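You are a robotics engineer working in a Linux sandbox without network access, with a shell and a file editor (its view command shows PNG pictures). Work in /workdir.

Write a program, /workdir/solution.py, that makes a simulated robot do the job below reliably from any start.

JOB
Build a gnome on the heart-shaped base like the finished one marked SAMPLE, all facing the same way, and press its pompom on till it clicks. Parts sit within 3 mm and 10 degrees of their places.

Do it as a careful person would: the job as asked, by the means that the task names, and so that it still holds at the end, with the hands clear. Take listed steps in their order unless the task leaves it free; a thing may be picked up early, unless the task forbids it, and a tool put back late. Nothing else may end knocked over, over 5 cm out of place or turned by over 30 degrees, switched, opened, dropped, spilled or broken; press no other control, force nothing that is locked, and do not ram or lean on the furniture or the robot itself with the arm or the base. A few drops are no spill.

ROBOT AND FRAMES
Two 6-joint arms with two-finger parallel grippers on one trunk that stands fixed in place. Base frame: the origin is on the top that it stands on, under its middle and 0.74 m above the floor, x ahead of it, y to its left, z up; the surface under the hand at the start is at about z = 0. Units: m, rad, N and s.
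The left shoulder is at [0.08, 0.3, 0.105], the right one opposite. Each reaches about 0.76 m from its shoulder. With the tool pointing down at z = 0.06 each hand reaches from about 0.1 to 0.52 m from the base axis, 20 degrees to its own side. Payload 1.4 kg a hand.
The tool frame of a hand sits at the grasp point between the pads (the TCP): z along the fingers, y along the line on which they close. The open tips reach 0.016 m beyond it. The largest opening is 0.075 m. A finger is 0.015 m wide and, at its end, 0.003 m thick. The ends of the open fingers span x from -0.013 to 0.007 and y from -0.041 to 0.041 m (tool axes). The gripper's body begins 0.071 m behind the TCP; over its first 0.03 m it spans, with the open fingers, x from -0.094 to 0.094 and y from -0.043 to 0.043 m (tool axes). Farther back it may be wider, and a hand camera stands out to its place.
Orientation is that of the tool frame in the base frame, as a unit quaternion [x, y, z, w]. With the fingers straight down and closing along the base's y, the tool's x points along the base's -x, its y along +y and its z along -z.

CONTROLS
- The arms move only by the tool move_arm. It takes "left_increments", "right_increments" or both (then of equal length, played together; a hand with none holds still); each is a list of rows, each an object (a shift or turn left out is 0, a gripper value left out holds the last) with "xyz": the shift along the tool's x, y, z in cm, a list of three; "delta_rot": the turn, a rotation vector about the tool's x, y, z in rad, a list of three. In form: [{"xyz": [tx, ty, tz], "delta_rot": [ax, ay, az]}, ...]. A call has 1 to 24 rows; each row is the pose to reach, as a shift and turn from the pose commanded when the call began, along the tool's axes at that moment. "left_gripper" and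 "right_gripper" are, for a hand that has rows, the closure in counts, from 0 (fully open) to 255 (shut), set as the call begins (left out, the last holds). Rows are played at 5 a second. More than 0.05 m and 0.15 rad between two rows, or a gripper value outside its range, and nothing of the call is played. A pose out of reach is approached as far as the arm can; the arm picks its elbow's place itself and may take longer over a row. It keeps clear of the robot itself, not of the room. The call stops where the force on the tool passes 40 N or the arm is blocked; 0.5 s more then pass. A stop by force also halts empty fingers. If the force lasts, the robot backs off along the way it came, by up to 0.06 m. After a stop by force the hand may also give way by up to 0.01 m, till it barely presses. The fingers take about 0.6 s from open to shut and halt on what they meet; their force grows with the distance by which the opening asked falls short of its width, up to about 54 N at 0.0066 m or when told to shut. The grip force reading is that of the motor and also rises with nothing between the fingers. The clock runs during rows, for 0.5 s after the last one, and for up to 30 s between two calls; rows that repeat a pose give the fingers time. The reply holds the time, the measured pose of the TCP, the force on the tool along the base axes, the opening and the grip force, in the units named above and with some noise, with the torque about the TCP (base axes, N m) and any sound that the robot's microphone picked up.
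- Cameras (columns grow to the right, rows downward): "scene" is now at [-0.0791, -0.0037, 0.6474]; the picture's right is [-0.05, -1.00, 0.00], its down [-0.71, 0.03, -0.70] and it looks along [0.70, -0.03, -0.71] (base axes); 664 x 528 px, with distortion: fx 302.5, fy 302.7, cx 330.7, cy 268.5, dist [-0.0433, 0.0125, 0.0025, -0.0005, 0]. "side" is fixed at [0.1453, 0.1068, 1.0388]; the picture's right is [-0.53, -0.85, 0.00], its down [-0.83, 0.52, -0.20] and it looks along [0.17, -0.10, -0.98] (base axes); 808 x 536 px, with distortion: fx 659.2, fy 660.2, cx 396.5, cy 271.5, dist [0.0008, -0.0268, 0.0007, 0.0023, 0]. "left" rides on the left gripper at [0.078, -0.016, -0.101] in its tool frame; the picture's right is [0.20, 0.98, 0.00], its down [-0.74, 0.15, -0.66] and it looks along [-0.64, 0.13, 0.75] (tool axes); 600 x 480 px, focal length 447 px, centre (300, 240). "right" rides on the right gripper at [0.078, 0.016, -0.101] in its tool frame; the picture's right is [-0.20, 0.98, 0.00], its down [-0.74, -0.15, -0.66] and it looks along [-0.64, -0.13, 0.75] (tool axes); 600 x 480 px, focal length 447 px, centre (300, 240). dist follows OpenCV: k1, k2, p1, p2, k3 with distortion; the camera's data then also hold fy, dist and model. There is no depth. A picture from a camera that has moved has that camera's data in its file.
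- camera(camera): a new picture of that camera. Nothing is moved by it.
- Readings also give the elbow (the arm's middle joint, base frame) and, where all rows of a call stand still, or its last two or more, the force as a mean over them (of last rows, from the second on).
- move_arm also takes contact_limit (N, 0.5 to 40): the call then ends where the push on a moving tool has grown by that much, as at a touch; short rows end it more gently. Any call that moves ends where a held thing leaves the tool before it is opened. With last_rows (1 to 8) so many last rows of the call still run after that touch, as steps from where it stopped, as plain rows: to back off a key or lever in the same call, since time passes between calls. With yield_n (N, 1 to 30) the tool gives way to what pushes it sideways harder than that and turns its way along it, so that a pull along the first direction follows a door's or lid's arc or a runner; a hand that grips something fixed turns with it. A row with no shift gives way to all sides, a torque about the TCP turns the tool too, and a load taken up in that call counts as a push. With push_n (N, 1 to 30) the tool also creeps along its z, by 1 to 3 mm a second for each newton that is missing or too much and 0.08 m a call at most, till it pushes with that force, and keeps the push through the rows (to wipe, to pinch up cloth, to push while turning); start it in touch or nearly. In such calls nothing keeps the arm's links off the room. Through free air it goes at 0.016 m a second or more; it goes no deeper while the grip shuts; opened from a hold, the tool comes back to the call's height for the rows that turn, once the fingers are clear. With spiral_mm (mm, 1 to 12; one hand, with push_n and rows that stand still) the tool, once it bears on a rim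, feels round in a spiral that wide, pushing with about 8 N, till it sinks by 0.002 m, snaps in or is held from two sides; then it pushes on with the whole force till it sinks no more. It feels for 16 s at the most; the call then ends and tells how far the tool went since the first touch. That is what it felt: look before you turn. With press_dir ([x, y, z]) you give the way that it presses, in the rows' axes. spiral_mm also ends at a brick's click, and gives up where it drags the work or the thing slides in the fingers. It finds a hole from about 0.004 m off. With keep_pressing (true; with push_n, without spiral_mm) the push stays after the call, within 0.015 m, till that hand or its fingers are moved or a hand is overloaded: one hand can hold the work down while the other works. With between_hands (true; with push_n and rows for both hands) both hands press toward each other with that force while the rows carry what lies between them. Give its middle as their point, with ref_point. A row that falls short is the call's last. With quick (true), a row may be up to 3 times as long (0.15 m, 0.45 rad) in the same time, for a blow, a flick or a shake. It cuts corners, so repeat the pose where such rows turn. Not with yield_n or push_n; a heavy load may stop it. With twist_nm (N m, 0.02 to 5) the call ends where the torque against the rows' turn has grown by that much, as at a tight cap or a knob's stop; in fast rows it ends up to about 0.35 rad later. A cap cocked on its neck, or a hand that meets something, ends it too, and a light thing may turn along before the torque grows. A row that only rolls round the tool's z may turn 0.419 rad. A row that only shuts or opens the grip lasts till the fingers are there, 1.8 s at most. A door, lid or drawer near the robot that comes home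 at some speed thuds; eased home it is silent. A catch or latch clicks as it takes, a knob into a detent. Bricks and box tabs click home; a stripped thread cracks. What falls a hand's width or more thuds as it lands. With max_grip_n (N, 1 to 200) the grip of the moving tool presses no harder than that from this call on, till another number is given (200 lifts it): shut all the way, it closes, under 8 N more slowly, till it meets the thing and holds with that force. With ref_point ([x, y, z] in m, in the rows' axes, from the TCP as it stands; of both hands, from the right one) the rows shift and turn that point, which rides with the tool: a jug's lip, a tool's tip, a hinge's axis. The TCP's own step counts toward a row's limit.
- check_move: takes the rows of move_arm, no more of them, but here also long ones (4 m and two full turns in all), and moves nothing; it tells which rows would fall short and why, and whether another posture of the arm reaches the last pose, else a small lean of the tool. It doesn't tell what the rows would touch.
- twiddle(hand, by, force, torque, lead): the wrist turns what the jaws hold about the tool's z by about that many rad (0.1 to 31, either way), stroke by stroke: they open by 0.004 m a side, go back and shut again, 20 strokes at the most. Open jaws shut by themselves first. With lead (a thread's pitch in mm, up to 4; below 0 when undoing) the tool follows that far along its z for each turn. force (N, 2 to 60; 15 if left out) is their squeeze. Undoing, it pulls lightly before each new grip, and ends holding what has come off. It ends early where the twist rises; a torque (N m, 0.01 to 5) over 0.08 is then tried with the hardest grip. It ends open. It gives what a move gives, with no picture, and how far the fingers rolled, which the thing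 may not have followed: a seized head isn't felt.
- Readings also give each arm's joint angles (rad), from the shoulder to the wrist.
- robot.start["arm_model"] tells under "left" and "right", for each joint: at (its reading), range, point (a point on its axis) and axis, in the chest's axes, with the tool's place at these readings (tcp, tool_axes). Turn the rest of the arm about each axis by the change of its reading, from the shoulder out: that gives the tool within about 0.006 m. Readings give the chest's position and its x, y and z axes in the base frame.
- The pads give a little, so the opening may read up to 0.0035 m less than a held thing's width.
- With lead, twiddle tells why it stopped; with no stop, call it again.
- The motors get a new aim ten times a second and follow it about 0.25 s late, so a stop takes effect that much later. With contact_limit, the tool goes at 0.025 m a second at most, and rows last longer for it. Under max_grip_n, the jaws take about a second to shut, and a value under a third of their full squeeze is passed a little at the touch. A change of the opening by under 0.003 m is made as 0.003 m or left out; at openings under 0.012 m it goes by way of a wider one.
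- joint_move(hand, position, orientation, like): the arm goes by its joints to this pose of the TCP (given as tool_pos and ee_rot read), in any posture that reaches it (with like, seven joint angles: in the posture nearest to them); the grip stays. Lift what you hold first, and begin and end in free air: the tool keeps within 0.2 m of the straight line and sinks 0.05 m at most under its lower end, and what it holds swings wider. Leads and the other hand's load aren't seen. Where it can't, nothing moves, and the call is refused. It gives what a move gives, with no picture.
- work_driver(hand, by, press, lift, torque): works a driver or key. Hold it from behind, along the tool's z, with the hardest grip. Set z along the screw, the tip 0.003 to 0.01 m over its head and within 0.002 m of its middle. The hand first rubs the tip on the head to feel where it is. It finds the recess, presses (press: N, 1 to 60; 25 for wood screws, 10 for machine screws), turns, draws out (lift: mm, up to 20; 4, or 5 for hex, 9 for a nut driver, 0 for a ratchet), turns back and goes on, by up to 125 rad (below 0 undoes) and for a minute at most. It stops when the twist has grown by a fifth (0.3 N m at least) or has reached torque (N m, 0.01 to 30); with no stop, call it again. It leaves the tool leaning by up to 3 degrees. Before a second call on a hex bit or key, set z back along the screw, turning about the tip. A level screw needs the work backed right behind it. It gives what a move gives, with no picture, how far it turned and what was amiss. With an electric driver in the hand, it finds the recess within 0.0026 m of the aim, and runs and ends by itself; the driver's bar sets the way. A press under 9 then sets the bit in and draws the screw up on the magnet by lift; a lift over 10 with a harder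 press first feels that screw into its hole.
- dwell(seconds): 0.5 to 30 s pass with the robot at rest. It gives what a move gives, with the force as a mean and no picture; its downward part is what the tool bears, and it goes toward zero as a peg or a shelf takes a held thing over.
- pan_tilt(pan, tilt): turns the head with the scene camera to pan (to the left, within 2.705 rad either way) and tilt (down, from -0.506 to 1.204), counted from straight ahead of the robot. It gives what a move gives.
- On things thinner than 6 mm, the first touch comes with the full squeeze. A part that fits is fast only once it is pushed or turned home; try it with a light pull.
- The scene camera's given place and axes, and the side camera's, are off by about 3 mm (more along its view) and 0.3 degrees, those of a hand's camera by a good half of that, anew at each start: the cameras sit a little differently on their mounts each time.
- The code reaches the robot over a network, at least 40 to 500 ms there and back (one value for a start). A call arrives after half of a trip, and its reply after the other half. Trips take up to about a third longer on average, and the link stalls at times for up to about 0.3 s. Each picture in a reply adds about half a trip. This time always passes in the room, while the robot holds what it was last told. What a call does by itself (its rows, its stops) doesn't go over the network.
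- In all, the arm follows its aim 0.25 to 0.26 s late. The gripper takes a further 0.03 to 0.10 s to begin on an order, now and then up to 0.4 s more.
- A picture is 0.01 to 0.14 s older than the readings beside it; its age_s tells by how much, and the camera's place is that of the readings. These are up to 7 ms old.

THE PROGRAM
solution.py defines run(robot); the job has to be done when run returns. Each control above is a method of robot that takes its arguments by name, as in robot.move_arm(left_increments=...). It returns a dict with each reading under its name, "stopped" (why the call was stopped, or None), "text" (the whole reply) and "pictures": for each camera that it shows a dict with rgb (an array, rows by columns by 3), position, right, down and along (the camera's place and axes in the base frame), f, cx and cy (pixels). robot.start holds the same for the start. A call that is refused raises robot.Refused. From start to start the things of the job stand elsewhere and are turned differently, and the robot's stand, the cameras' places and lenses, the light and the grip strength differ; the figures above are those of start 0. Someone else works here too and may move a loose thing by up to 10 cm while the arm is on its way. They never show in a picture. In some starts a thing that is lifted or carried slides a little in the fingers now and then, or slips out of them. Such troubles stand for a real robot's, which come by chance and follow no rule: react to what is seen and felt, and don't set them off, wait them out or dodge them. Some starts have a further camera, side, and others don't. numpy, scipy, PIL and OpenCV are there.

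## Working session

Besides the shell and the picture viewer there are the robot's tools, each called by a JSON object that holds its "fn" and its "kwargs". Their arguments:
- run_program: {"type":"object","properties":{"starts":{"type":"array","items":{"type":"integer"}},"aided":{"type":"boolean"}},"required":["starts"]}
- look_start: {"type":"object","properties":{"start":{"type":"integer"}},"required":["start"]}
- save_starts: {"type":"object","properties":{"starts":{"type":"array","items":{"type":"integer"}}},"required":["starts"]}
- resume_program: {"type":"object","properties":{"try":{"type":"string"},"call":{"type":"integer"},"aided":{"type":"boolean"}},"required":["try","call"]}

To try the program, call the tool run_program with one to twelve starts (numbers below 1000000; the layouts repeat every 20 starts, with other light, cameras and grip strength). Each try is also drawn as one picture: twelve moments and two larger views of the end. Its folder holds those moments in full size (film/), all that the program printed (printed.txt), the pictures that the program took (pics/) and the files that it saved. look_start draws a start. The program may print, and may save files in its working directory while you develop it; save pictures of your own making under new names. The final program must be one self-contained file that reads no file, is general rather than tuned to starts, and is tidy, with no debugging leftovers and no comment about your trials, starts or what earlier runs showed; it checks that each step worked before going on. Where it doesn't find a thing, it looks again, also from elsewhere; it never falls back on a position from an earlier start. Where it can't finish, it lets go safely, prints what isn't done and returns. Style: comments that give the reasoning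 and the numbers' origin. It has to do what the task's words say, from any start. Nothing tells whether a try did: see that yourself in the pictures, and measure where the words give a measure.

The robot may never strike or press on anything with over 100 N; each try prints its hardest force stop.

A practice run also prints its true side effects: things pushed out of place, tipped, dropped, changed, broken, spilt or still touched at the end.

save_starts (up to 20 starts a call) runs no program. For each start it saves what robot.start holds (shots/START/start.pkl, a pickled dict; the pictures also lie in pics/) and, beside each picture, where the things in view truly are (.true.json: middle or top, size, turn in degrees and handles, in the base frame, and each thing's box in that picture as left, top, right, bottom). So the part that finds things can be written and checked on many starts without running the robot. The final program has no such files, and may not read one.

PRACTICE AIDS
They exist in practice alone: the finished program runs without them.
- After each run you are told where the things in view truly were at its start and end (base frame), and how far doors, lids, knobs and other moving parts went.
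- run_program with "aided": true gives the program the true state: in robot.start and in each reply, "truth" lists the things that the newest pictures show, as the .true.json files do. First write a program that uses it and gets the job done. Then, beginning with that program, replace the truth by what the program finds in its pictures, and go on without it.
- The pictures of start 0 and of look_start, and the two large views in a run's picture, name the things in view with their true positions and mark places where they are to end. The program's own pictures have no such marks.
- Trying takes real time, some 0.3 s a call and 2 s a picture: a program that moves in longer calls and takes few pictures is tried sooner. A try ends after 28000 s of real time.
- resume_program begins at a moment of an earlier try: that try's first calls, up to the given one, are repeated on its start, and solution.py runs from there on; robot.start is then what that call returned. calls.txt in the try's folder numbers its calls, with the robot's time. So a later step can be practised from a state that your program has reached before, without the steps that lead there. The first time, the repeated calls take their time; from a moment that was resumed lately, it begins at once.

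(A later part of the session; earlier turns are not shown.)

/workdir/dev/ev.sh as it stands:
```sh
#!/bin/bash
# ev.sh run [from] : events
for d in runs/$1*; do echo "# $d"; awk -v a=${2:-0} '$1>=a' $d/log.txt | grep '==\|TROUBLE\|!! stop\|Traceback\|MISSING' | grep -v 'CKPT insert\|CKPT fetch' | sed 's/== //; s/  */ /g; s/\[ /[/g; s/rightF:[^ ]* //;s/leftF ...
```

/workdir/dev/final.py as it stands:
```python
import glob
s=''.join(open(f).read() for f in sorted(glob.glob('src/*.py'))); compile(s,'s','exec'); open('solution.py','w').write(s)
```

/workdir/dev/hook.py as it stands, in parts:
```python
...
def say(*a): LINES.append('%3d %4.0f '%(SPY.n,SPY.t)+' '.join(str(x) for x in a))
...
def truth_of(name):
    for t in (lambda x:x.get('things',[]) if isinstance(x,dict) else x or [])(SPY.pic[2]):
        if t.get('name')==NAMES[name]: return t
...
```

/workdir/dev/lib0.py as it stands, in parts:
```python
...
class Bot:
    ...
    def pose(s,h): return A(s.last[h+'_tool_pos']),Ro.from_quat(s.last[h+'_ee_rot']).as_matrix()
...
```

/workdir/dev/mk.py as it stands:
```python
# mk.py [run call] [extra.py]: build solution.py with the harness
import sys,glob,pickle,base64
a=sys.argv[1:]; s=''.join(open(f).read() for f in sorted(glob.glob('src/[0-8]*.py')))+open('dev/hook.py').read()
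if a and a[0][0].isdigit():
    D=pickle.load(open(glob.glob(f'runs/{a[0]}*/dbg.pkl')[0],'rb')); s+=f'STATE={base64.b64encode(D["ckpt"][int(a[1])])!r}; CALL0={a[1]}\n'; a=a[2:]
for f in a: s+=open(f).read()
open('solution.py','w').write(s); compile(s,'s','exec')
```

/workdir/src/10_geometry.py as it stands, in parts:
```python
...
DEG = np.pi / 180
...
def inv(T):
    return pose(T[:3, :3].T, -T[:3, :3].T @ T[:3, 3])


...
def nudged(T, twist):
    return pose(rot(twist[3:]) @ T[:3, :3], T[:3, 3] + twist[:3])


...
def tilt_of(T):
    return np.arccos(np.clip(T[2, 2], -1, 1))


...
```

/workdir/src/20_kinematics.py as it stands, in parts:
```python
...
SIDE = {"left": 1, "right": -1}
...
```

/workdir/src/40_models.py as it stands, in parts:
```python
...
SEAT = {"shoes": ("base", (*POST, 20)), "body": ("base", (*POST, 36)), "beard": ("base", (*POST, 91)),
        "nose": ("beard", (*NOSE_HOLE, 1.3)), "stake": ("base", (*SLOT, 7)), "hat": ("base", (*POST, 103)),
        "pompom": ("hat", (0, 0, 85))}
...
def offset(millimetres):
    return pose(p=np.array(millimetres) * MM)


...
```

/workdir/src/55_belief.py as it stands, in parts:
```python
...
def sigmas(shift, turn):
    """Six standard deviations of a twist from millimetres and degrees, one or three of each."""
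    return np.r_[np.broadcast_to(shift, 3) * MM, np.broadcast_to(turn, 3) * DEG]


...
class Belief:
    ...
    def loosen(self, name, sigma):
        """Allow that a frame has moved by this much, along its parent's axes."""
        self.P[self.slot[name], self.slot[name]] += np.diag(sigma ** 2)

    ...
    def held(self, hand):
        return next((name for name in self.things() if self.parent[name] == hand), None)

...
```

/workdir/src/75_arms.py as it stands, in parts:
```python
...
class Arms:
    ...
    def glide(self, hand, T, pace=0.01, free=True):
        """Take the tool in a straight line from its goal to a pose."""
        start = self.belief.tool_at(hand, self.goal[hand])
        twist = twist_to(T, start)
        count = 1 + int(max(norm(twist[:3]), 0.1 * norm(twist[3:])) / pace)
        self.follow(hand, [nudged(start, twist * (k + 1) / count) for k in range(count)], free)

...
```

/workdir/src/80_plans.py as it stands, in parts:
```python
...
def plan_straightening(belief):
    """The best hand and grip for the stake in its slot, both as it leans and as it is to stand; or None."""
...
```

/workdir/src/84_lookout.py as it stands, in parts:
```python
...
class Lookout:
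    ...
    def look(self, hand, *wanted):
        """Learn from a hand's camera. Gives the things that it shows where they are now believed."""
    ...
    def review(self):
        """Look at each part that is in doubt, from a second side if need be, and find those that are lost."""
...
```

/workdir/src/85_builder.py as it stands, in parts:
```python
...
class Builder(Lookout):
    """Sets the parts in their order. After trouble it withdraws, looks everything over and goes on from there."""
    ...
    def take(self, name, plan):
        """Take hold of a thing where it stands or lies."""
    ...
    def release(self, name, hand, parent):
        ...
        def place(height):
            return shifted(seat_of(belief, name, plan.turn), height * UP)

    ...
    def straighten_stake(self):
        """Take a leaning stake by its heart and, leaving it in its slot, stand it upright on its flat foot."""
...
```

```bash
cd /workdir && cat > dev/s_lean3.py <<'E'
# full build; before the pompom is fetched, leave the stake leaning on purpose and let the program straighten it
ROUNDS=[3]
_fetch=Builder.fetch
def fetch(b,name):
    B,A=b.belief,b.arms
    while name=='pompom' and ROUNDS[0]>0 and not any(B.held(h) for h in SIDE):
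        ROUNDS[0]-=1; k=ROUNDS[0]
        plan=plan_straightening(B)
        if plan is None: say('== RESULT no plan'); break
        hand=plan.hand; b.take('stake',plan); b.seated.discard('stake'); lean=np.r_[0,0,0,(-1)**k*3*DEG,0,0]
        A.glide(hand,B.pose('base')@nudged(offset(SEAT['stake'][1]),lean)@inv(B.local['stake']),0.003,free=False); b.release('stake',hand,'base')
        B.place('stake','base',nudged(offset(SEAT['stake'][1]),lean),sigmas((0.3,0.3,0.2),(3,0.5,2))); B.loosen('base',sigmas((1,1,0),(0,0,1))); b.seated.add('stake'); b.unsure.add('stake'); b.look(hand,'stake'); b.review()
        t0='%.1f/%s'%(tilt_of(B.local['stake'])/DEG,(truth_of('stake') or {}).get('tilt')); b.straightenings=0; b.straighten_stake()
        say('== RESULT from',t0,'tries',b.straightenings,'seen %.1f'%(tilt_of(B.local['stake'])/DEG),'true',(truth_of('stake') or {}).get('tilt')); b.straightenings=0
    return _fetch(b,name)
Builder.fetch=fetch
E
python3 dev/mk.py dev/s_lean3.py; ls runs | grep -o 'start[0-9]*$' | sed 's/start//' | sort -n | uniq | tr '\n' ' '
```

```text
0 1 2 3 4 5 6 7 8 9 10 11 12 13 14 15 16 17 18 19 20 21 22 23 24 25 26 27 28 29 30 31 32 33 34 35 36 37 38 39 40 41 42 43 44 45 46 47 48 49 50 51 52 53 54 55 56 57 58 59 60 61 62 63 64 65 66 67 68 69 70 71 72 73 74 75 76 77 78 80 83 85 93 95 98 200 201 202 203 204 205 206 207 208 209 210 211 212 213 214 215 216 217 218 219 220 221 222 223 224 225 226 227 228 229 
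```

{"fn": "run_program", "kwargs": {"starts": [88,68,48,84], "aided": true}}

```text
start 88: the program ran to its end; ended at 1513 s after 682 calls; force stops 0; side effects: none; picture: runs/064_start88/film.png
truly, at the start (base frame, m): gnome base middle [0.259, -0.034, 0.064], turned 10.0 degrees; gnome shoe block middle [0.247, 0.355, 0.023], turned -90.0 degrees; gnome body middle [0.345, 0.265, 0.043], turned -90.0 degrees; gnome beard middle [0.345, 0.355, 0.052], turned -90.0 degrees; gnome nose middle [0.397, 0.088, 0.013], turned -115.0 degrees; gnome hat middle [0.343, -0.357, 0.075], turned -89.0 degrees; heart stake middle [0.361, -0.257, 0.054], turned -89.0 degrees; pink pompom middle [0.242, -0.283, 0.04], turned -89.0 degrees; beard board middle [0.295, 0.31, 0.041], turned -90.0 degrees; hat board middle [0.287, -0.303, 0.014], turned -89.0 degrees; sample gnome middle [0.553, -0.22, 0.121], turned -112.0 degrees
truly, at the end (base frame, m): gnome base middle [0.264, -0.035, 0.064], turned -113.0 degrees; gnome shoe block middle [0.275, -0.024, 0.028], turned -113.0 degrees; gnome body middle [0.286, -0.029, 0.064], turned -114.0 degrees; gnome beard middle [0.277, -0.025, 0.074], turned -113.0 degrees; gnome nose middle [0.255, -0.016, 0.105], turned 18.0 degrees; gnome hat middle [0.286, -0.029, 0.15], turned -113.0 degrees; heart stake middle [0.271, -0.094, 0.058], turned -114.0 degrees; pink pompom middle [0.286, -0.029, 0.2], turned -69.0 degrees; beard board middle [0.295, 0.31, 0.041], turned -90.0 degrees; hat board middle [0.287, -0.303, 0.014], turned -89.0 degrees; sample gnome middle [0.553, -0.22, 0.121], turned -112.0 degrees
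156  322 TROUBLE the left camera doesn't show the nose where it should be
215  489 !! stopped in row 4 (left hand): the held thing left the tool; the commanded pose is now the measured one 
215  489 TROUBLE the right arm was stopped: stopped in row 4 (left hand): the held thing left the tool; the commanded pose is now the measured one
240  564 TROUBLE the left camera doesn't show the nose where it should be
255  622 TROUBLE the right camera doesn't show the nose where it should be
290  725 TROUBLE no grip reaches the nose and its place
682 1513 == END None

start 68: the program ran to its end; ended at 839 s after 477 calls; force stops 0; side effects: none; picture: runs/064_start68/film.png
truly, at the start (base frame, m): gnome base middle [0.259, -0.034, 0.064], turned 10.0 degrees; gnome shoe block middle [0.247, 0.355, 0.023], turned -90.0 degrees; gnome body middle [0.345, 0.265, 0.043], turned -90.0 degrees; gnome beard middle [0.345, 0.355, 0.052], turned -90.0 degrees; gnome nose middle [0.397, 0.088, 0.013], turned -115.0 degrees; gnome hat middle [0.343, -0.357, 0.075], turned -89.0 degrees; heart stake middle [0.361, -0.257, 0.054], turned -89.0 degrees; pink pompom middle [0.242, -0.283, 0.04], turned -89.0 degrees; beard board middle [0.295, 0.31, 0.041], turned -90.0 degrees; hat board middle [0.287, -0.303, 0.014], turned -89.0 degrees; sample gnome middle [0.553, -0.22, 0.121], turned -112.0 degrees
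truly, at the end (base frame, m): gnome base middle [0.257, -0.035, 0.064], turned -112.0 degrees; gnome shoe block middle [0.267, -0.024, 0.028], turned -112.0 degrees; gnome body middle [0.278, -0.029, 0.064], turned -113.0 degrees; gnome beard middle [0.269, -0.026, 0.074], turned -110.0 degrees; gnome nose middle [0.247, -0.017, 0.105], turned -123.0 degrees; gnome hat middle [0.279, -0.029, 0.15], turned -112.0 degrees; heart stake middle [0.265, -0.094, 0.058], turned -112.0 degrees; pink pompom middle [0.279, -0.029, 0.2], turned -67.0 degrees; beard board middle [0.295, 0.31, 0.041], turned -90.0 degrees; hat board middle [0.287, -0.303, 0.014], turned -89.0 degrees; sample gnome middle [0.553, -0.22, 0.121], turned -112.0 degrees
477  839 == END None

start 48: the program ran to its end; ended at 984 s after 497 calls; force stops 0; side effects: none; picture: runs/064_start48/film.png
truly, at the start (base frame, m): gnome base middle [0.259, -0.034, 0.064], turned 10.0 degrees; gnome shoe block middle [0.247, 0.355, 0.023], turned -90.0 degrees; gnome body middle [0.345, 0.265, 0.043], turned -90.0 degrees; gnome beard middle [0.345, 0.355, 0.052], turned -90.0 degrees; gnome nose middle [0.397, 0.088, 0.013], turned -115.0 degrees; gnome hat middle [0.343, -0.357, 0.075], turned -89.0 degrees; heart stake middle [0.361, -0.257, 0.054], turned -89.0 degrees; pink pompom middle [0.242, -0.283, 0.04], turned -89.0 degrees; beard board middle [0.295, 0.31, 0.041], turned -90.0 degrees; hat board middle [0.287, -0.303, 0.014], turned -89.0 degrees; sample gnome middle [0.553, -0.22, 0.121], turned -112.0 degrees
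truly, at the end (base frame, m): gnome base middle [0.265, -0.031, 0.064], turned -112.0 degrees; gnome shoe block middle [0.275, -0.02, 0.028], turned -112.0 degrees; gnome body middle [0.287, -0.025, 0.064], turned -112.0 degrees; gnome beard middle [0.278, -0.021, 0.074], turned -112.0 degrees; gnome nose middle [0.256, -0.012, 0.105], turned -128.0 degrees; gnome hat middle [0.287, -0.025, 0.15], turned -111.0 degrees; heart stake middle [0.274, -0.091, 0.058], turned -111.0 degrees; pink pompom middle [0.287, -0.025, 0.2], turned -67.0 degrees; beard board middle [0.294, 0.309, 0.041], turned -90.0 degrees; hat board middle [0.287, -0.303, 0.014], turned -89.0 degrees; sample gnome middle [0.553, -0.22, 0.121], turned -112.0 degrees
137  277 !! stopped in row 6 (left hand): the held thing left the tool; the commanded pose is now the measured one 
137  277 TROUBLE the left arm was stopped: stopped in row 6 (left hand): the held thing left the tool; the commanded pose is now the measured one
497  984 == END None

start 84: the program ran to its end; ended at 708 s after 352 calls; force stops 0; side effects: none; picture: runs/064_start84/film.png
truly, at the start (base frame, m): gnome base middle [0.357, -0.125, 0.064], turned 75.0 degrees; gnome shoe block middle [0.297, 0.205, 0.023], turned -90.0 degrees; gnome body middle [0.395, 0.115, 0.043], turned -90.0 degrees; gnome beard middle [0.395, 0.205, 0.052], turned -90.0 degrees; gnome nose middle [0.214, -0.118, 0.013], turned 69.0 degrees; gnome hat middle [0.343, -0.521, 0.075], turned -111.0 degrees; heart stake middle [0.397, -0.435, 0.054], turned -111.0 degrees; pink pompom middle [0.277, -0.415, 0.04], turned -111.0 degrees; beard board middle [0.345, 0.16, 0.041], turned -90.0 degrees; hat board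 middle [0.311, -0.45, 0.014], turned -111.0 degrees
truly, at the end (base frame, m): gnome base middle [0.36, -0.121, 0.064], turned -79.0 degrees; gnome shoe block middle [0.363, -0.106, 0.028], turned -78.0 degrees; gnome body middle [0.375, -0.103, 0.064], turned -78.0 degrees; gnome beard middle [0.366, -0.106, 0.074], turned -78.0 degrees; gnome nose middle [0.343, -0.11, 0.105], turned 48.0 degrees; gnome hat middle [0.375, -0.103, 0.15], turned -80.0 degrees; heart stake middle [0.4, -0.166, 0.058], turned -79.0 degrees; pink pompom middle [0.375, -0.103, 0.2], turned -62.0 degrees; hat board middle [0.311, -0.45, 0.014], turned -111.0 degrees; beard board middle [0.345, 0.16, 0.041], turned -90.0 degrees; sample gnome middle [0.598, -0.265, 0.121], turned -79.0 degrees
352  708 == END None
```

```bash
cd /workdir && grep -h "RESULT" runs/064_*/log.txt; python3 dev/t66.py 064; dev/ev.sh 064_start88 150 | head -70
```

```text
386  789 == RESULT from 3.6/4 tries 2 seen 0.2 true 0
418  842 == RESULT from 3.5/4 tries 1 seen 0.2 true 0
450  898 == RESULT from 3.6/4 tries 1 seen 0.1 true 0
318  554 == RESULT from 3.2/4 tries 1 seen 0.3 true 0
385  680 == RESULT from 3.4/4 tries 3 seen 0.4 true 0
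432  762 == RESULT from 3.8/4 tries 1 seen 0.7 true 1
310  629 == RESULT no plan
512 1192 == RESULT from 3.7/4 tries 1 seen 0.6 true 0
573 1304 == RESULT from 3.5/4 tries 2 seen 0.4 true 0
608 1371 == RESULT from 3.8/4 tries 1 seen 1.0 true 1
064_48 |held foot y -0.2 z +0.7 grip y -0.1 lean +0.0 t0(-1) |after lean +0.1 t0(-1) |end lean +0.1 t0 t4 t0 t4 t0 t4 t0
064_68 |held foot y -0.8 z +0.4 grip y -0.9 lean -0.1 t0(+0) |after lean +0.1 t0(+1) |end lean -0.6 t0 t4 t0 t4 t0 t4 t1 t0
064_84 |held foot y -0.4 z +0.4 grip y -0.4 lean -0.0 t0(-1) |after lean -0.0 t0(-1) |end lean -0.1 t0
064_88 |held foot y -0.5 z +0.7 grip y -0.4 lean +0.1 t0(+0) |after lean +0.1 t0(+0) |end lean +0.3 t0 t4 t0 t4 t0 t4 t1 t4 t0
# runs/064_start88
154 312 set beard
154 312 take nose left cost 0.4 w 19 az 105 pitch 30 (world pitch 31) turn 225
156 322 look l MISSING nose:X base:0.84/50/1 (retried) 
156 322 TROUBLE the left camera doesn't show the nose where it should be
162 342 CKPT find nose
163 342 identify nose [360 52 12] [0.357, 0.057, 0.007]
168 358 lies q 0.63 0s
168 358 spin margin 1.3 best 8.3 turn 172
168 358 identified True at [356 55 6] tilt 1 yaw -2 SPIN? true [357 57 7] tilt 64
168 358 take nose left cost 1.1 w 19 az -120 pitch 30 (world pitch 30) turn 90
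183 390 CKPT examine nose
189 411 spin margin 4.7 best 7.8 turn 128
195 439 spin margin 14.1 best 13.2 turn 128
198 454 examined at [216 90 201] tilt 121 yaw 110 true [215 90 201] tilt 121
198 454 CKPT handover nose
198 454 hand over nose right cost 0.0 w 19 az 125 pitch 45 (world pitch 163) turn None
215 489 !! stopped in row 4 (left hand): the held thing left the tool; the commanded pose is now the measured one 
215 489 TROUBLE the right arm was stopped: stopped in row 4 (left hand): the held thing left the tool; the commanded pose is now t
228 520 CKPT find nose
230 525 identify nose [216 -4 32] [0.36, -0.03, 0.007]
235 542 lies q 0.59 0s
235 542 spin margin 0.3 best 3.0 turn 3
235 542 identified True at [260 -4 26] tilt 1 yaw -2 SPIN? true [360 -30 7] tilt 64
235 542 take nose left cost 1.4 w 19 az -150 pitch 38 (world pitch 39) turn 120
240 564 look l MISSING beard:0.54/227/5 base:0.84/128/2 nose:X hatB:0.85/52/0 shoes:0.81/97/1 body:0.83/42/1 pompom:0.71/70/3 
240 564 TROUBLE the left camera doesn't show the nose where it should be
245 577 CKPT find nose
246 577 identify nose [212 -4 32] [0.36, -0.03, 0.007]
251 595 lies q 0.52 0s
253 600 lies q 0.51 0s
253 600 spin margin 0.0 best 3.0 turn 98
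253 600 identified True at [255 -34 26] tilt 1 yaw -0 SPIN? true [360 -30 7] tilt 64
253 600 take nose right cost 0.6 w 19 az -47 pitch 55 (world pitch 56) turn None
255 622 look r MISSING base:0.87/193/0 beard:0.67/247/4 body:0.92/80/0 nose:X shoes:0.85/73/1 
255 622 TROUBLE the right camera doesn't show the nose where it should be
260 634 CKPT find nose
261 634 identify nose [276 -56 32] [0.36, -0.03, 0.007]
266 652 lies q 0.09 0s
268 661 lies q 0.12 0s
268 661 identify nose [364 -20 12] [0.36, -0.03, 0.007]
272 671 lies q 0.69 0s
272 671 spin margin 16.5 best 26.3 turn 117
272 671 identified True at [360 -32 7] tilt 63 yaw 104 true [360 -30 7] tilt 64
272 671 identified True at [360 -32 7] tilt 63 yaw 104 true [360 -30 7] tilt 64
272 671 take nose left cost 2.0 w 19 az -76 pitch 54 (world pitch 16) turn None
290 725 TROUBLE no grip reaches the nose and its place
295 738 lay down left
299 750 CKPT find nose
301 756 identify nose [480 140 12] [0.483, 0.139, 0.007]
306 771 lies q 0.49 0s
308 779 lies q 0.52 0s
308 779 spin margin 4.2 best 10.8 turn 129
308 779 identified True at [483 140 6] tilt 2 yaw 1 SPIN? true [483 139 7] tilt 64
308 779 take nose left cost 1.1 w 19 az -120 pitch 30 (world pitch 29) turn 90
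323 811 CKPT examine nose
328 828 spin margin 10.4 best 9.3 turn 126
331 844 examined at [271 27 156] tilt 106 yaw 108 true [270 28 156] tilt 111
331 844 CKPT handover nose
331 844 hand over nose right cost 0.0 w 5 az 60 pitch 162 (world pitch 89) turn None
350 889 handed at [350 24 196] tilt 114 yaw 28 true [349 27 196] tilt 116
350 889 CKPT handover nose
350 889 hand over nose left cost 0.3 w 19 az -120 pitch 30 (world pitch 101) turn 90
373 938 handed at [343 -87 261] tilt 102 yaw 62 true [343 -84 262] tilt 105
397 980 set nose
397 980 take stake right cost 0.1 w 54 az 0 pitch 12 (world pitch 12) turn 0.0
435 1048 set stake
435 1048 take hat right cost 1.1 w 44 az 60 pitch 46 (world pitch 46) turn 0.0
476 1123 set hat
476 1123 take stake right cost 4.1 w 4 az 90 pitch 30 (world pitch 30) turn None
```

```bash
cd /workdir && python3 dev/final.py && md5sum solution.py && awk 'length>120' solution.py | wc -l && cp solution.py bak/final_065.py && cp -r src bak/src065 && diff bak/final_063.py solution.py; python3 -m pyflakes solution.py 2>&1 | head; grep -n "truth\|open(\|pickle" solution.py | grep -v "arms.open\|def open" | head
```

```text
de8e7de5232eb9d1bccbb22f3d325a1a  solution.py
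0
2176c2176,2178
<         if name not in self.look(hand, name):
---
>         # A seated part may hardly stand out from the gnome behind it, but is where the gnome is.
>         witnesses = self.belief.family("base") if name in self.seated else [name]
>         if not self.look(hand, name).intersection(witnesses):
2624c2626,2630
<             self.expect(plan.hand, "stake")
---
>             self.unsure.add("stake")
>             self.look(plan.hand, "stake")
>             self.review()
>             if "stake" not in self.seated:
>                 raise Trouble("the stake has left its slot")
python3.13: No module named pyflakes
```

{"fn": "run_program", "kwargs": {"starts": [230,231,232,233,234,235,236,237,238,239]}}

```text
start 230: the program ran to its end; ended at 630 s after 345 calls; force stops 0; side effects: none; picture: runs/065_start230/film.png
truly, at the start (base frame, m): gnome base middle [0.25, -0.113, 0.064], turned -67.0 degrees; gnome shoe block middle [0.255, 0.315, 0.023], turned -96.0 degrees; gnome body middle [0.342, 0.215, 0.043], turned -96.0 degrees; gnome beard middle [0.352, 0.304, 0.052], turned -96.0 degrees; gnome nose middle [0.238, 0.226, 0.02], turned -96.0 degrees; gnome hat middle [0.354, -0.448, 0.075], turned -88.0 degrees; heart stake middle [0.371, -0.348, 0.054], turned -88.0 degrees; pink pompom middle [0.252, -0.376, 0.04], turned -88.0 degrees; beard board middle [0.297, 0.265, 0.041], turned -96.0 degrees; sample gnome middle [0.507, -0.238, 0.121], turned -91.0 degrees; hat board middle [0.298, -0.395, 0.014], turned -88.0 degrees
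truly, at the end (base frame, m): gnome base middle [0.252, -0.111, 0.064], turned -90.0 degrees; gnome shoe block middle [0.258, -0.097, 0.028], turned -90.0 degrees; gnome body middle [0.27, -0.097, 0.064], turned -91.0 degrees; gnome beard middle [0.26, -0.097, 0.074], turned -90.0 degrees; gnome nose middle [0.237, -0.097, 0.105], turned -54.0 degrees; gnome hat middle [0.27, -0.097, 0.15], turned -90.0 degrees; heart stake middle [0.282, -0.163, 0.058], turned -89.0 degrees; pink pompom middle [0.27, -0.097, 0.2], turned 2.0 degrees; hat board middle [0.298, -0.395, 0.014], turned -88.0 degrees; beard board middle [0.296, 0.265, 0.041], turned -96.0 degrees; sample gnome middle [0.507, -0.238, 0.121], turned -91.0 degrees
The gnome is built and its pompom has clicked.

start 231: the program ran to its end; ended at 492 s after 324 calls; force stops 0; side effects: none; picture: runs/065_start231/film.png
truly, at the start (base frame, m): gnome base middle [0.319, -0.017, 0.064], turned -126.0 degrees; gnome shoe block middle [0.297, 0.305, 0.023], turned -90.0 degrees; gnome body middle [0.395, 0.215, 0.043], turned -90.0 degrees; gnome beard middle [0.395, 0.305, 0.052], turned -90.0 degrees; gnome nose middle [0.29, 0.215, 0.02], turned -90.0 degrees; gnome hat middle [0.377, -0.471, 0.075], turned -100.0 degrees; heart stake middle [0.413, -0.376, 0.054], turned -100.0 degrees; pink pompom middle [0.291, -0.379, 0.04], turned -100.0 degrees; beard board middle [0.345, 0.26, 0.041], turned -90.0 degrees; hat board middle [0.332, -0.407, 0.014], turned -100.0 degrees; sample gnome middle [0.57, -0.234, 0.121], turned -99.0 degrees
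truly, at the end (base frame, m): gnome base middle [0.32, -0.018, 0.064], turned -99.0 degrees; gnome shoe block middle [0.328, -0.006, 0.028], turned -99.0 degrees; gnome body middle [0.34, -0.007, 0.064], turned -99.0 degrees; gnome beard middle [0.33, -0.006, 0.074], turned -99.0 degrees; gnome nose middle [0.307, -0.002, 0.105], turned -101.0 degrees; gnome hat middle [0.34, -0.008, 0.15], turned -99.0 degrees; heart stake middle [0.341, -0.074, 0.058], turned -99.0 degrees; pink pompom middle [0.34, -0.008, 0.2], turned -24.0 degrees; hat board middle [0.332, -0.407, 0.014], turned -100.0 degrees; beard board middle [0.344, 0.26, 0.041], turned -90.0 degrees; sample gnome middle [0.57, -0.234, 0.121], turned -99.0 degrees
The gnome is built and its pompom has clicked.

start 232: the program ran to its end; ended at 462 s after 308 calls; force stops 0; side effects: none; picture: runs/065_start232/film.png
truly, at the start (base frame, m): gnome base middle [0.341, -0.064, 0.064], turned 152.0 degrees; gnome shoe block middle [0.297, 0.305, 0.023], turned -90.0 degrees; gnome body middle [0.395, 0.215, 0.043], turned -90.0 degrees; gnome beard middle [0.395, 0.305, 0.052], turned -90.0 degrees; gnome nose middle [0.175, 0.1, 0.013], turned 146.0 degrees; gnome hat middle [0.383, -0.371, 0.075], turned -101.0 degrees; heart stake middle [0.421, -0.276, 0.054], turned -101.0 degrees; pink pompom middle [0.299, -0.278, 0.04], turned -101.0 degrees; beard board middle [0.345, 0.26, 0.041], turned -90.0 degrees; hat board middle [0.34, -0.306, 0.014], turned -101.0 degrees; sample gnome middle [0.604, -0.189, 0.121], turned -94.0 degrees
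truly, at the end (base frame, m): gnome base middle [0.347, -0.067, 0.064], turned -95.0 degrees; gnome shoe block middle [0.354, -0.053, 0.028], turned -95.0 degrees; gnome body middle [0.367, -0.054, 0.064], turned -95.0 degrees; gnome beard middle [0.356, -0.054, 0.074], turned -95.0 degrees; gnome nose middle [0.333, -0.051, 0.105], turned 108.0 degrees; gnome hat middle [0.366, -0.055, 0.15], turned -95.0 degrees; heart stake middle [0.373, -0.121, 0.058], turned -95.0 degrees; pink pompom middle [0.366, -0.055, 0.2], turned -66.0 degrees; hat board middle [0.34, -0.306, 0.014], turned -101.0 degrees; beard board middle [0.345, 0.26, 0.041], turned -90.0 degrees
The gnome is built and its pompom has clicked.

start 233: the program ran to its end; ended at 593 s after 383 calls; force stops 0; side effects: none; picture: runs/065_start233/film.png
truly, at the start (base frame, m): gnome base middle [0.316, 0.003, 0.064], turned 49.0 degrees; gnome shoe block middle [0.297, 0.355, 0.023], turned -90.0 degrees; gnome body middle [0.395, 0.265, 0.043], turned -90.0 degrees; gnome beard middle [0.395, 0.355, 0.052], turned -90.0 degrees; gnome nose middle [0.196, 0.176, 0.013], turned 39.0 degrees; gnome hat middle [0.382, -0.32, 0.075], turned -81.0 degrees; heart stake middle [0.387, -0.219, 0.054], turned -81.0 degrees; pink pompom middle [0.272, -0.261, 0.04], turned -81.0 degrees; beard board middle [0.345, 0.31, 0.041], turned -90.0 degrees; hat board middle [0.32, -0.274, 0.014], turned -81.0 degrees; sample gnome middle [0.564, -0.187, 0.121], turned -84.0 degrees
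truly, at the end (base frame, m): gnome base middle [0.327, 0.008, 0.064], turned -84.0 degrees; gnome shoe block middle [0.331, 0.022, 0.028], turned -84.0 degrees; gnome body middle [0.344, 0.024, 0.064], turned -79.0 degrees; gnome beard middle [0.334, 0.022, 0.074], turned -79.0 degrees; gnome nose middle [0.311, 0.017, 0.105], turned 20.0 degrees; gnome hat middle [0.343, 0.024, 0.15], turned -84.0 degrees; heart stake middle [0.363, -0.041, 0.058], turned -84.0 degrees; pink pompom middle [0.343, 0.024, 0.2], turned -51.0 degrees; beard board middle [0.345, 0.31, 0.041], turned -90.0 degrees; hat board middle [0.32, -0.274, 0.014], turned -81.0 degrees
The gnome is built and its pompom has clicked.

start 234: the program ran to its end; ended at 522 s after 326 calls; force stops 0; side effects: none; picture: runs/065_start234/film.png
truly, at the start (base frame, m): gnome base middle [0.336, 0.029, 0.064], turned 177.0 degrees; gnome shoe block middle [0.301, 0.367, 0.023], turned -101.0 degrees; gnome body middle [0.38, 0.261, 0.043], turned -101.0 degrees; gnome beard middle [0.397, 0.349, 0.052], turned -101.0 degrees; gnome nose middle [0.204, 0.07, 0.013], turned 17.0 degrees; gnome hat middle [0.374, -0.291, 0.075], turned -71.0 degrees; heart stake middle [0.359, -0.19, 0.054], turned -71.0 degrees; pink pompom middle [0.255, -0.253, 0.04], turned -71.0 degrees; beard board middle [0.34, 0.314, 0.041], turned -101.0 degrees; hat board middle [0.304, -0.257, 0.014], turned -71.0 degrees; sample gnome middle [0.586, -0.139, 0.121], turned -117.0 degrees
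truly, at the end (base frame, m): gnome base middle [0.334, 0.031, 0.064], turned -118.0 degrees; gnome shoe block middle [0.345, 0.04, 0.028], turned -118.0 degrees; gnome body middle [0.356, 0.034, 0.064], turned -117.0 degrees; gnome beard middle [0.347, 0.039, 0.074], turned -118.0 degrees; gnome nose middle [0.327, 0.05, 0.105], turned 33.0 degrees; gnome hat middle [0.356, 0.035, 0.15], turned -117.0 degrees; heart stake middle [0.336, -0.03, 0.058], turned -117.0 degrees; pink pompom middle [0.356, 0.035, 0.2], turned -40.0 degrees; beard board middle [0.339, 0.314, 0.041], turned -101.0 degrees; hat board middle [0.304, -0.257, 0.014], turned -71.0 degrees
The gnome is built and its pompom has clicked.

start 235: the program ran to its end; ended at 465 s after 306 calls; force stops 0; side effects: none; picture: runs/065_start235/film.png
truly, at the start (base frame, m): gnome base middle [0.26, -0.064, 0.064], turned -46.0 degrees; gnome shoe block middle [0.25, 0.267, 0.023], turned -98.0 degrees; gnome body middle [0.335, 0.165, 0.043], turned -98.0 degrees; gnome beard middle [0.347, 0.254, 0.052], turned -98.0 degrees; gnome nose middle [0.231, 0.179, 0.02], turned -98.0 degrees; gnome hat middle [0.32, -0.427, 0.075], turned -102.0 degrees; heart stake middle [0.36, -0.333, 0.054], turned -102.0 degrees; pink pompom middle [0.238, -0.333, 0.04], turned -102.0 degrees; beard board middle [0.291, 0.217, 0.041], turned -98.0 degrees; hat board middle [0.278, -0.362, 0.014], turned -102.0 degrees; sample gnome middle [0.562, -0.296, 0.121], turned -95.0 degrees
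truly, at the end (base frame, m): gnome base middle [0.264, -0.064, 0.064], turned -95.0 degrees; gnome shoe block middle [0.271, -0.05, 0.028], turned -95.0 degrees; gnome body middle [0.283, -0.051, 0.064], turned -94.0 degrees; gnome beard middle [0.273, -0.051, 0.074], turned -95.0 degrees; gnome nose middle [0.25, -0.049, 0.105], turned -124.0 degrees; gnome hat middle [0.283, -0.052, 0.15], turned -95.0 degrees; heart stake middle [0.29, -0.118, 0.058], turned -95.0 degrees; pink pompom middle [0.283, -0.052, 0.2], turned -19.0 degrees; hat board middle [0.278, -0.362, 0.014], turned -102.0 degrees; beard board middle [0.291, 0.216, 0.041], turned -98.0 degrees; sample gnome middle [0.562, -0.296, 0.121], turned -95.0 degrees
The gnome is built and its pompom has clicked.

start 236: the program ran to its end; ended at 674 s after 378 calls; force stops 0; side effects: none; picture: runs/065_start236/film.png
truly, at the start (base frame, m): gnome base middle [0.353, -0.159, 0.064], turned 67.0 degrees; gnome shoe block middle [0.296, 0.261, 0.023], turned -102.0 degrees; gnome body middle [0.373, 0.152, 0.043], turned -102.0 degrees; gnome beard middle [0.392, 0.24, 0.052], turned -102.0 degrees; gnome nose middle [0.31, -0.012, 0.013], turned 117.0 degrees; gnome hat middle [0.397, -0.489, 0.075], turned -95.0 degrees; heart stake middle [0.424, -0.391, 0.054], turned -95.0 degrees; pink pompom middle [0.303, -0.406, 0.04], turned -95.0 degrees; beard board middle [0.333, 0.207, 0.041], turned -102.0 degrees; hat board middle [0.347, -0.429, 0.014], turned -95.0 degrees; sample gnome middle [0.621, -0.215, 0.121], turned -84.0 degrees
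truly, at the end (base frame, m): gnome base middle [0.359, -0.159, 0.064], turned -83.0 degrees; gnome shoe block middle [0.363, -0.144, 0.028], turned -83.0 degrees; gnome body middle [0.375, -0.143, 0.064], turned -82.0 degrees; gnome beard middle [0.365, -0.144, 0.074], turned -82.0 degrees; gnome nose middle [0.342, -0.147, 0.105], turned 98.0 degrees; gnome hat middle [0.375, -0.143, 0.15], turned -84.0 degrees; heart stake middle [0.395, -0.206, 0.058], turned -83.0 degrees; pink pompom middle [0.375, -0.143, 0.2], turned -55.0 degrees; hat board middle [0.347, -0.429, 0.014], turned -95.0 degrees; beard board middle [0.332, 0.207, 0.041], turned -102.0 degrees
The gnome is built and its pompom has clicked.

start 237: the program ran to its end; ended at 590 s after 360 calls; force stops 0; side effects: none; picture: runs/065_start237/film.png
truly, at the start (base frame, m): gnome base middle [0.268, -0.095, 0.064], turned -76.0 degrees; gnome shoe block middle [0.247, 0.255, 0.023], turned -90.0 degrees; gnome body middle [0.345, 0.165, 0.043], turned -90.0 degrees; gnome beard middle [0.345, 0.255, 0.052], turned -90.0 degrees; gnome nose middle [0.105, -0.017, 0.013], turned 100.0 degrees; gnome hat middle [0.318, -0.461, 0.075], turned -106.0 degrees; heart stake middle [0.364, -0.371, 0.054], turned -106.0 degrees; pink pompom middle [0.243, -0.362, 0.04], turned -106.0 degrees; beard board middle [0.295, 0.21, 0.041], turned -90.0 degrees; sample gnome middle [0.529, -0.333, 0.121], turned -76.0 degrees; hat board middle [0.28, -0.393, 0.014], turned -106.0 degrees
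truly, at the end (base frame, m): gnome base middle [0.27, -0.09, 0.064], turned -76.0 degrees; gnome shoe block middle [0.272, -0.075, 0.028], turned -76.0 degrees; gnome body middle [0.284, -0.072, 0.064], turned -74.0 degrees; gnome beard middle [0.274, -0.075, 0.074], turned -76.0 degrees; gnome nose middle [0.251, -0.08, 0.105], turned -6.0 degrees; gnome hat middle [0.284, -0.072, 0.15], turned -76.0 degrees; heart stake middle [0.312, -0.133, 0.058], turned -76.0 degrees; pink pompom middle [0.284, -0.072, 0.2], turned -16.0 degrees; hat board middle [0.28, -0.393, 0.014], turned -106.0 degrees; beard board middle [0.295, 0.21, 0.041], turned -90.0 degrees; sample gnome middle [0.529, -0.333, 0.121], turned -76.0 degrees
The gnome is built and its pompom has clicked.

start 238: the program ran to its end; ended at 633 s after 385 calls; force stops 0; side effects: none; picture: runs/065_start238/film.png
truly, at the start (base frame, m): gnome base middle [0.363, -0.055, 0.064], turned -176.0 degrees; gnome shoe block middle [0.297, 0.312, 0.023], turned -92.0 degrees; gnome body middle [0.391, 0.218, 0.043], turned -92.0 degrees; gnome beard middle [0.394, 0.308, 0.052], turned -92.0 degrees; gnome nose middle [0.379, 0.059, 0.013], turned 10.0 degrees; gnome hat middle [0.361, -0.368, 0.075], turned -93.0 degrees; heart stake middle [0.386, -0.27, 0.054], turned -93.0 degrees; pink pompom middle [0.265, -0.288, 0.04], turned -93.0 degrees; beard board middle [0.343, 0.265, 0.041], turned -92.0 degrees; hat board middle [0.309, -0.31, 0.014], turned -93.0 degrees; sample gnome middle [0.594, -0.277, 0.121], turned -63.0 degrees
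truly, at the end (base frame, m): gnome base middle [0.364, -0.054, 0.064], turned -64.0 degrees; gnome shoe block middle [0.364, -0.039, 0.028], turned -64.0 degrees; gnome body middle [0.374, -0.033, 0.064], turned -63.0 degrees; gnome beard middle [0.366, -0.038, 0.074], turned -64.0 degrees; gnome nose middle [0.345, -0.048, 0.105], turned 113.0 degrees; gnome hat middle [0.375, -0.033, 0.15], turned -64.0 degrees; heart stake middle [0.415, -0.087, 0.058], turned -64.0 degrees; pink pompom middle [0.375, -0.033, 0.2], turned -34.0 degrees; hat board middle [0.309, -0.311, 0.014], turned -93.0 degrees; beard board middle [0.342, 0.266, 0.041], turned -92.0 degrees; sample gnome middle [0.594, -0.277, 0.121], turned -63.0 degrees
The gnome is built and its pompom has clicked.

start 239: the program ran to its end; ended at 583 s after 349 calls; force stops 0; side effects: none; picture: runs/065_start239/film.png
truly, at the start (base frame, m): gnome base middle [0.312, -0.039, 0.064], turned 37.0 degrees; gnome shoe block middle [0.247, 0.355, 0.023], turned -90.0 degrees; gnome body middle [0.345, 0.265, 0.043], turned -90.0 degrees; gnome beard middle [0.345, 0.355, 0.052], turned -90.0 degrees; gnome nose middle [0.231, 0.115, 0.013], turned 17.0 degrees; gnome hat middle [0.303, -0.429, 0.075], turned -122.0 degrees; heart stake middle [0.372, -0.354, 0.054], turned -122.0 degrees; pink pompom middle [0.257, -0.312, 0.04], turned -122.0 degrees; beard board middle [0.295, 0.31, 0.041], turned -90.0 degrees; hat board middle [0.285, -0.353, 0.014], turned -122.0 degrees; sample gnome middle [0.528, -0.224, 0.121], turned -89.0 degrees
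truly, at the end (base frame, m): gnome base middle [0.313, -0.041, 0.064], turned -90.0 degrees; gnome shoe block middle [0.319, -0.028, 0.028], turned -90.0 degrees; gnome body middle [0.332, -0.027, 0.064], turned -90.0 degrees; gnome beard middle [0.322, -0.027, 0.074], turned -90.0 degrees; gnome nose middle [0.298, -0.027, 0.105], turned -5.0 degrees; gnome hat middle [0.332, -0.027, 0.15], turned -90.0 degrees; heart stake middle [0.344, -0.093, 0.058], turned -90.0 degrees; pink pompom middle [0.332, -0.027, 0.2], turned -45.0 degrees; beard board middle [0.295, 0.31, 0.041], turned -90.0 degrees; hat board middle [0.285, -0.353, 0.014], turned -122.0 degrees; sample gnome middle [0.528, -0.224, 0.121], turned -89.0 degrees
The gnome is built and its pompom has clicked.
```

```bash
cd /workdir; ls runs/065_start230 runs/065_start230/film; cat > /tmp/meas.py <<'E'
import numpy as np
# base xy,yaw | shoes | body | beard | nose | hat | stake | pompom | sample yaw   (mm, deg; from the run's "truly, at the end")
R={
230:[(252,-111,-90),(258,-97,-90),(270,-97,-91),(260,-97,-90),(237,-97),(270,-97,-90),(282,-163,-89),(270,-97),-91],
231:[(320,-18,-99),(328,-6,-99),(340,-7,-99),(330,-6,-99),(307,-2),(340,-8,-99),(341,-74,-99),(340,-8),-99],
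232:[(347,-67,-95),(354,-53,-95),(367,-54,-95),(356,-54,-95),(333,-51),(366,-55,-95),(373,-121,-95),(366,-55),-94],
233:[(327,8,-84),(331,22,-84),(344,24,-79),(334,22,-79),(311,17),(343,24,-84),(363,-41,-84),(343,24),-84],
234:[(334,31,-118),(345,40,-118),(356,34,-117),(347,39,-118),(327,50),(356,35,-117),(336,-30,-117),(356,35),-117],
235:[(264,-64,-95),(271,-50,-95),(283,-51,-94),(273,-51,-95),(250,-49),(283,-52,-95),(290,-118,-95),(283,-52),-95],
236:[(359,-159,-83),(363,-144,-83),(375,-143,-82),(365,-144,-82),(342,-147),(375,-143,-84),(395,-206,-83),(375,-143),-84],
237:[(270,-90,-76),(272,-75,-76),(284,-72,-74),(274,-75,-76),(251,-80),(284,-72,-76),(312,-133,-76),(284,-72),-76],
238:[(364,-54,-64),(364,-39,-64),(374,-33,-63),(366,-38,-64),(345,-48),(375,-33,-64),(415,-87,-64),(375,-33),-63],
239:[(313,-41,-90),(319,-28,-90),(332,-27,-90),(322,-27,-90),(298,-27),(332,-27,-90),(344,-93,-90),(332,-27),-89]}
N=['shoes','body','beard','nose','hat','stake','pompom']
nom=dict(shoes=(-14,6),body=(-14,18),beard=(-14,8),nose=(-14,-15),hat=(-14,18),stake=(52,30.2),pompom=(-14,18))
for s,r in R.items():
    b=r[0]; a=np.radians(b[2]); M=np.array([[np.cos(a),np.sin(a)],[-np.sin(a),np.cos(a)]]); o=[]
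    for n,p in zip(N,r[1:8]):
        d=M@(np.array(p[:2])-b[:2])-nom[n]; o.append('%s %.1f'%(n,np.hypot(*d))+('/%+d'%(p[2]-b[2]) if len(p)>2 else ''))
    print(s,'base vs sample %+d |'%(b[2]-r[8]),' '.join(o))
E
python3 /tmp/meas.py; grep -n "^SEAT" -A6 src/40_models.py
```

```text
runs/065_start230:
calls.txt
film
film.png
pics
printed.txt
solution.py

runs/065_start230/film:
00_0s.png
01_26s.png
02_59s.png
03_84s.png
04_115s.png
05_147s.png
06_196s.png
07_252s.png
08_321s.png
09_401s.png
10_527s.png
11_630s.png
230 base vs sample +1 | shoes 0.0/+0 body 0.0/-1 beard 0.0/+0 nose 0.0 hat 0.0/+0 stake 0.2/+1 pompom 0.0
231 base vs sample +0 | shoes 0.9/+0 body 0.0/+0 beard 0.6/+0 nose 0.4 hat 1.0/+0 stake 0.7/+0 pompom 1.0
232 base vs sample -1 | shoes 0.6/+0 body 1.1/+0 beard 0.3/+0 nose 0.8 hat 0.4/+0 stake 0.6/+0 pompom 0.4
233 base vs sample +0 | shoes 0.7/+0 body 0.6/+5 beard 0.9/+5 nose 3.4 hat 0.5/+0 stake 0.7/+0 pompom 0.5
234 base vs sample -1 | shoes 1.0/+0 body 1.0/+1 beard 0.9/+0 nose 0.5 hat 0.5/+1 stake 0.9/+1 pompom 0.5
235 base vs sample +0 | shoes 0.6/+0 body 0.6/+1 beard 0.3/+0 nose 0.4 hat 0.4/+0 stake 0.6/+0 pompom 0.4
236 base vs sample +1 | shoes 0.4/+0 body 0.2/+1 beard 0.3/+1 nose 0.4 hat 0.2/-1 stake 1.0/+0 pompom 0.2
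237 base vs sample +0 | shoes 0.4/+0 body 0.1/+2 beard 0.6/+0 nose 1.1 hat 0.1/+0 stake 0.2/+0 pompom 0.1
238 base vs sample -1 | shoes 0.8/+0 body 0.5/+1 beard 1.0/+0 nose 0.6 hat 1.1/+0 stake 1.2/+0 pompom 1.1
239 base vs sample -1 | shoes 1.0/+0 body 1.0/+0 beard 1.0/+0 nose 0.0 hat 1.0/+0 stake 0.8/+0 pompom 1.0
87:SEAT = {"shoes": ("base", (*POST, 20)), "body": ("base", (*POST, 36)), "beard": ("base", (*POST, 91)),
88-        "nose": ("beard", (*NOSE_HOLE, 1.3)), "stake": ("base", (*SLOT, 7)), "hat": ("base", (*POST, 103)),
89-        "pompom": ("hat", (0, 0, 85))}
90-UNTHREADED = {"nose", "stake"}
91-
92-
93-def offset(millimetres):
```

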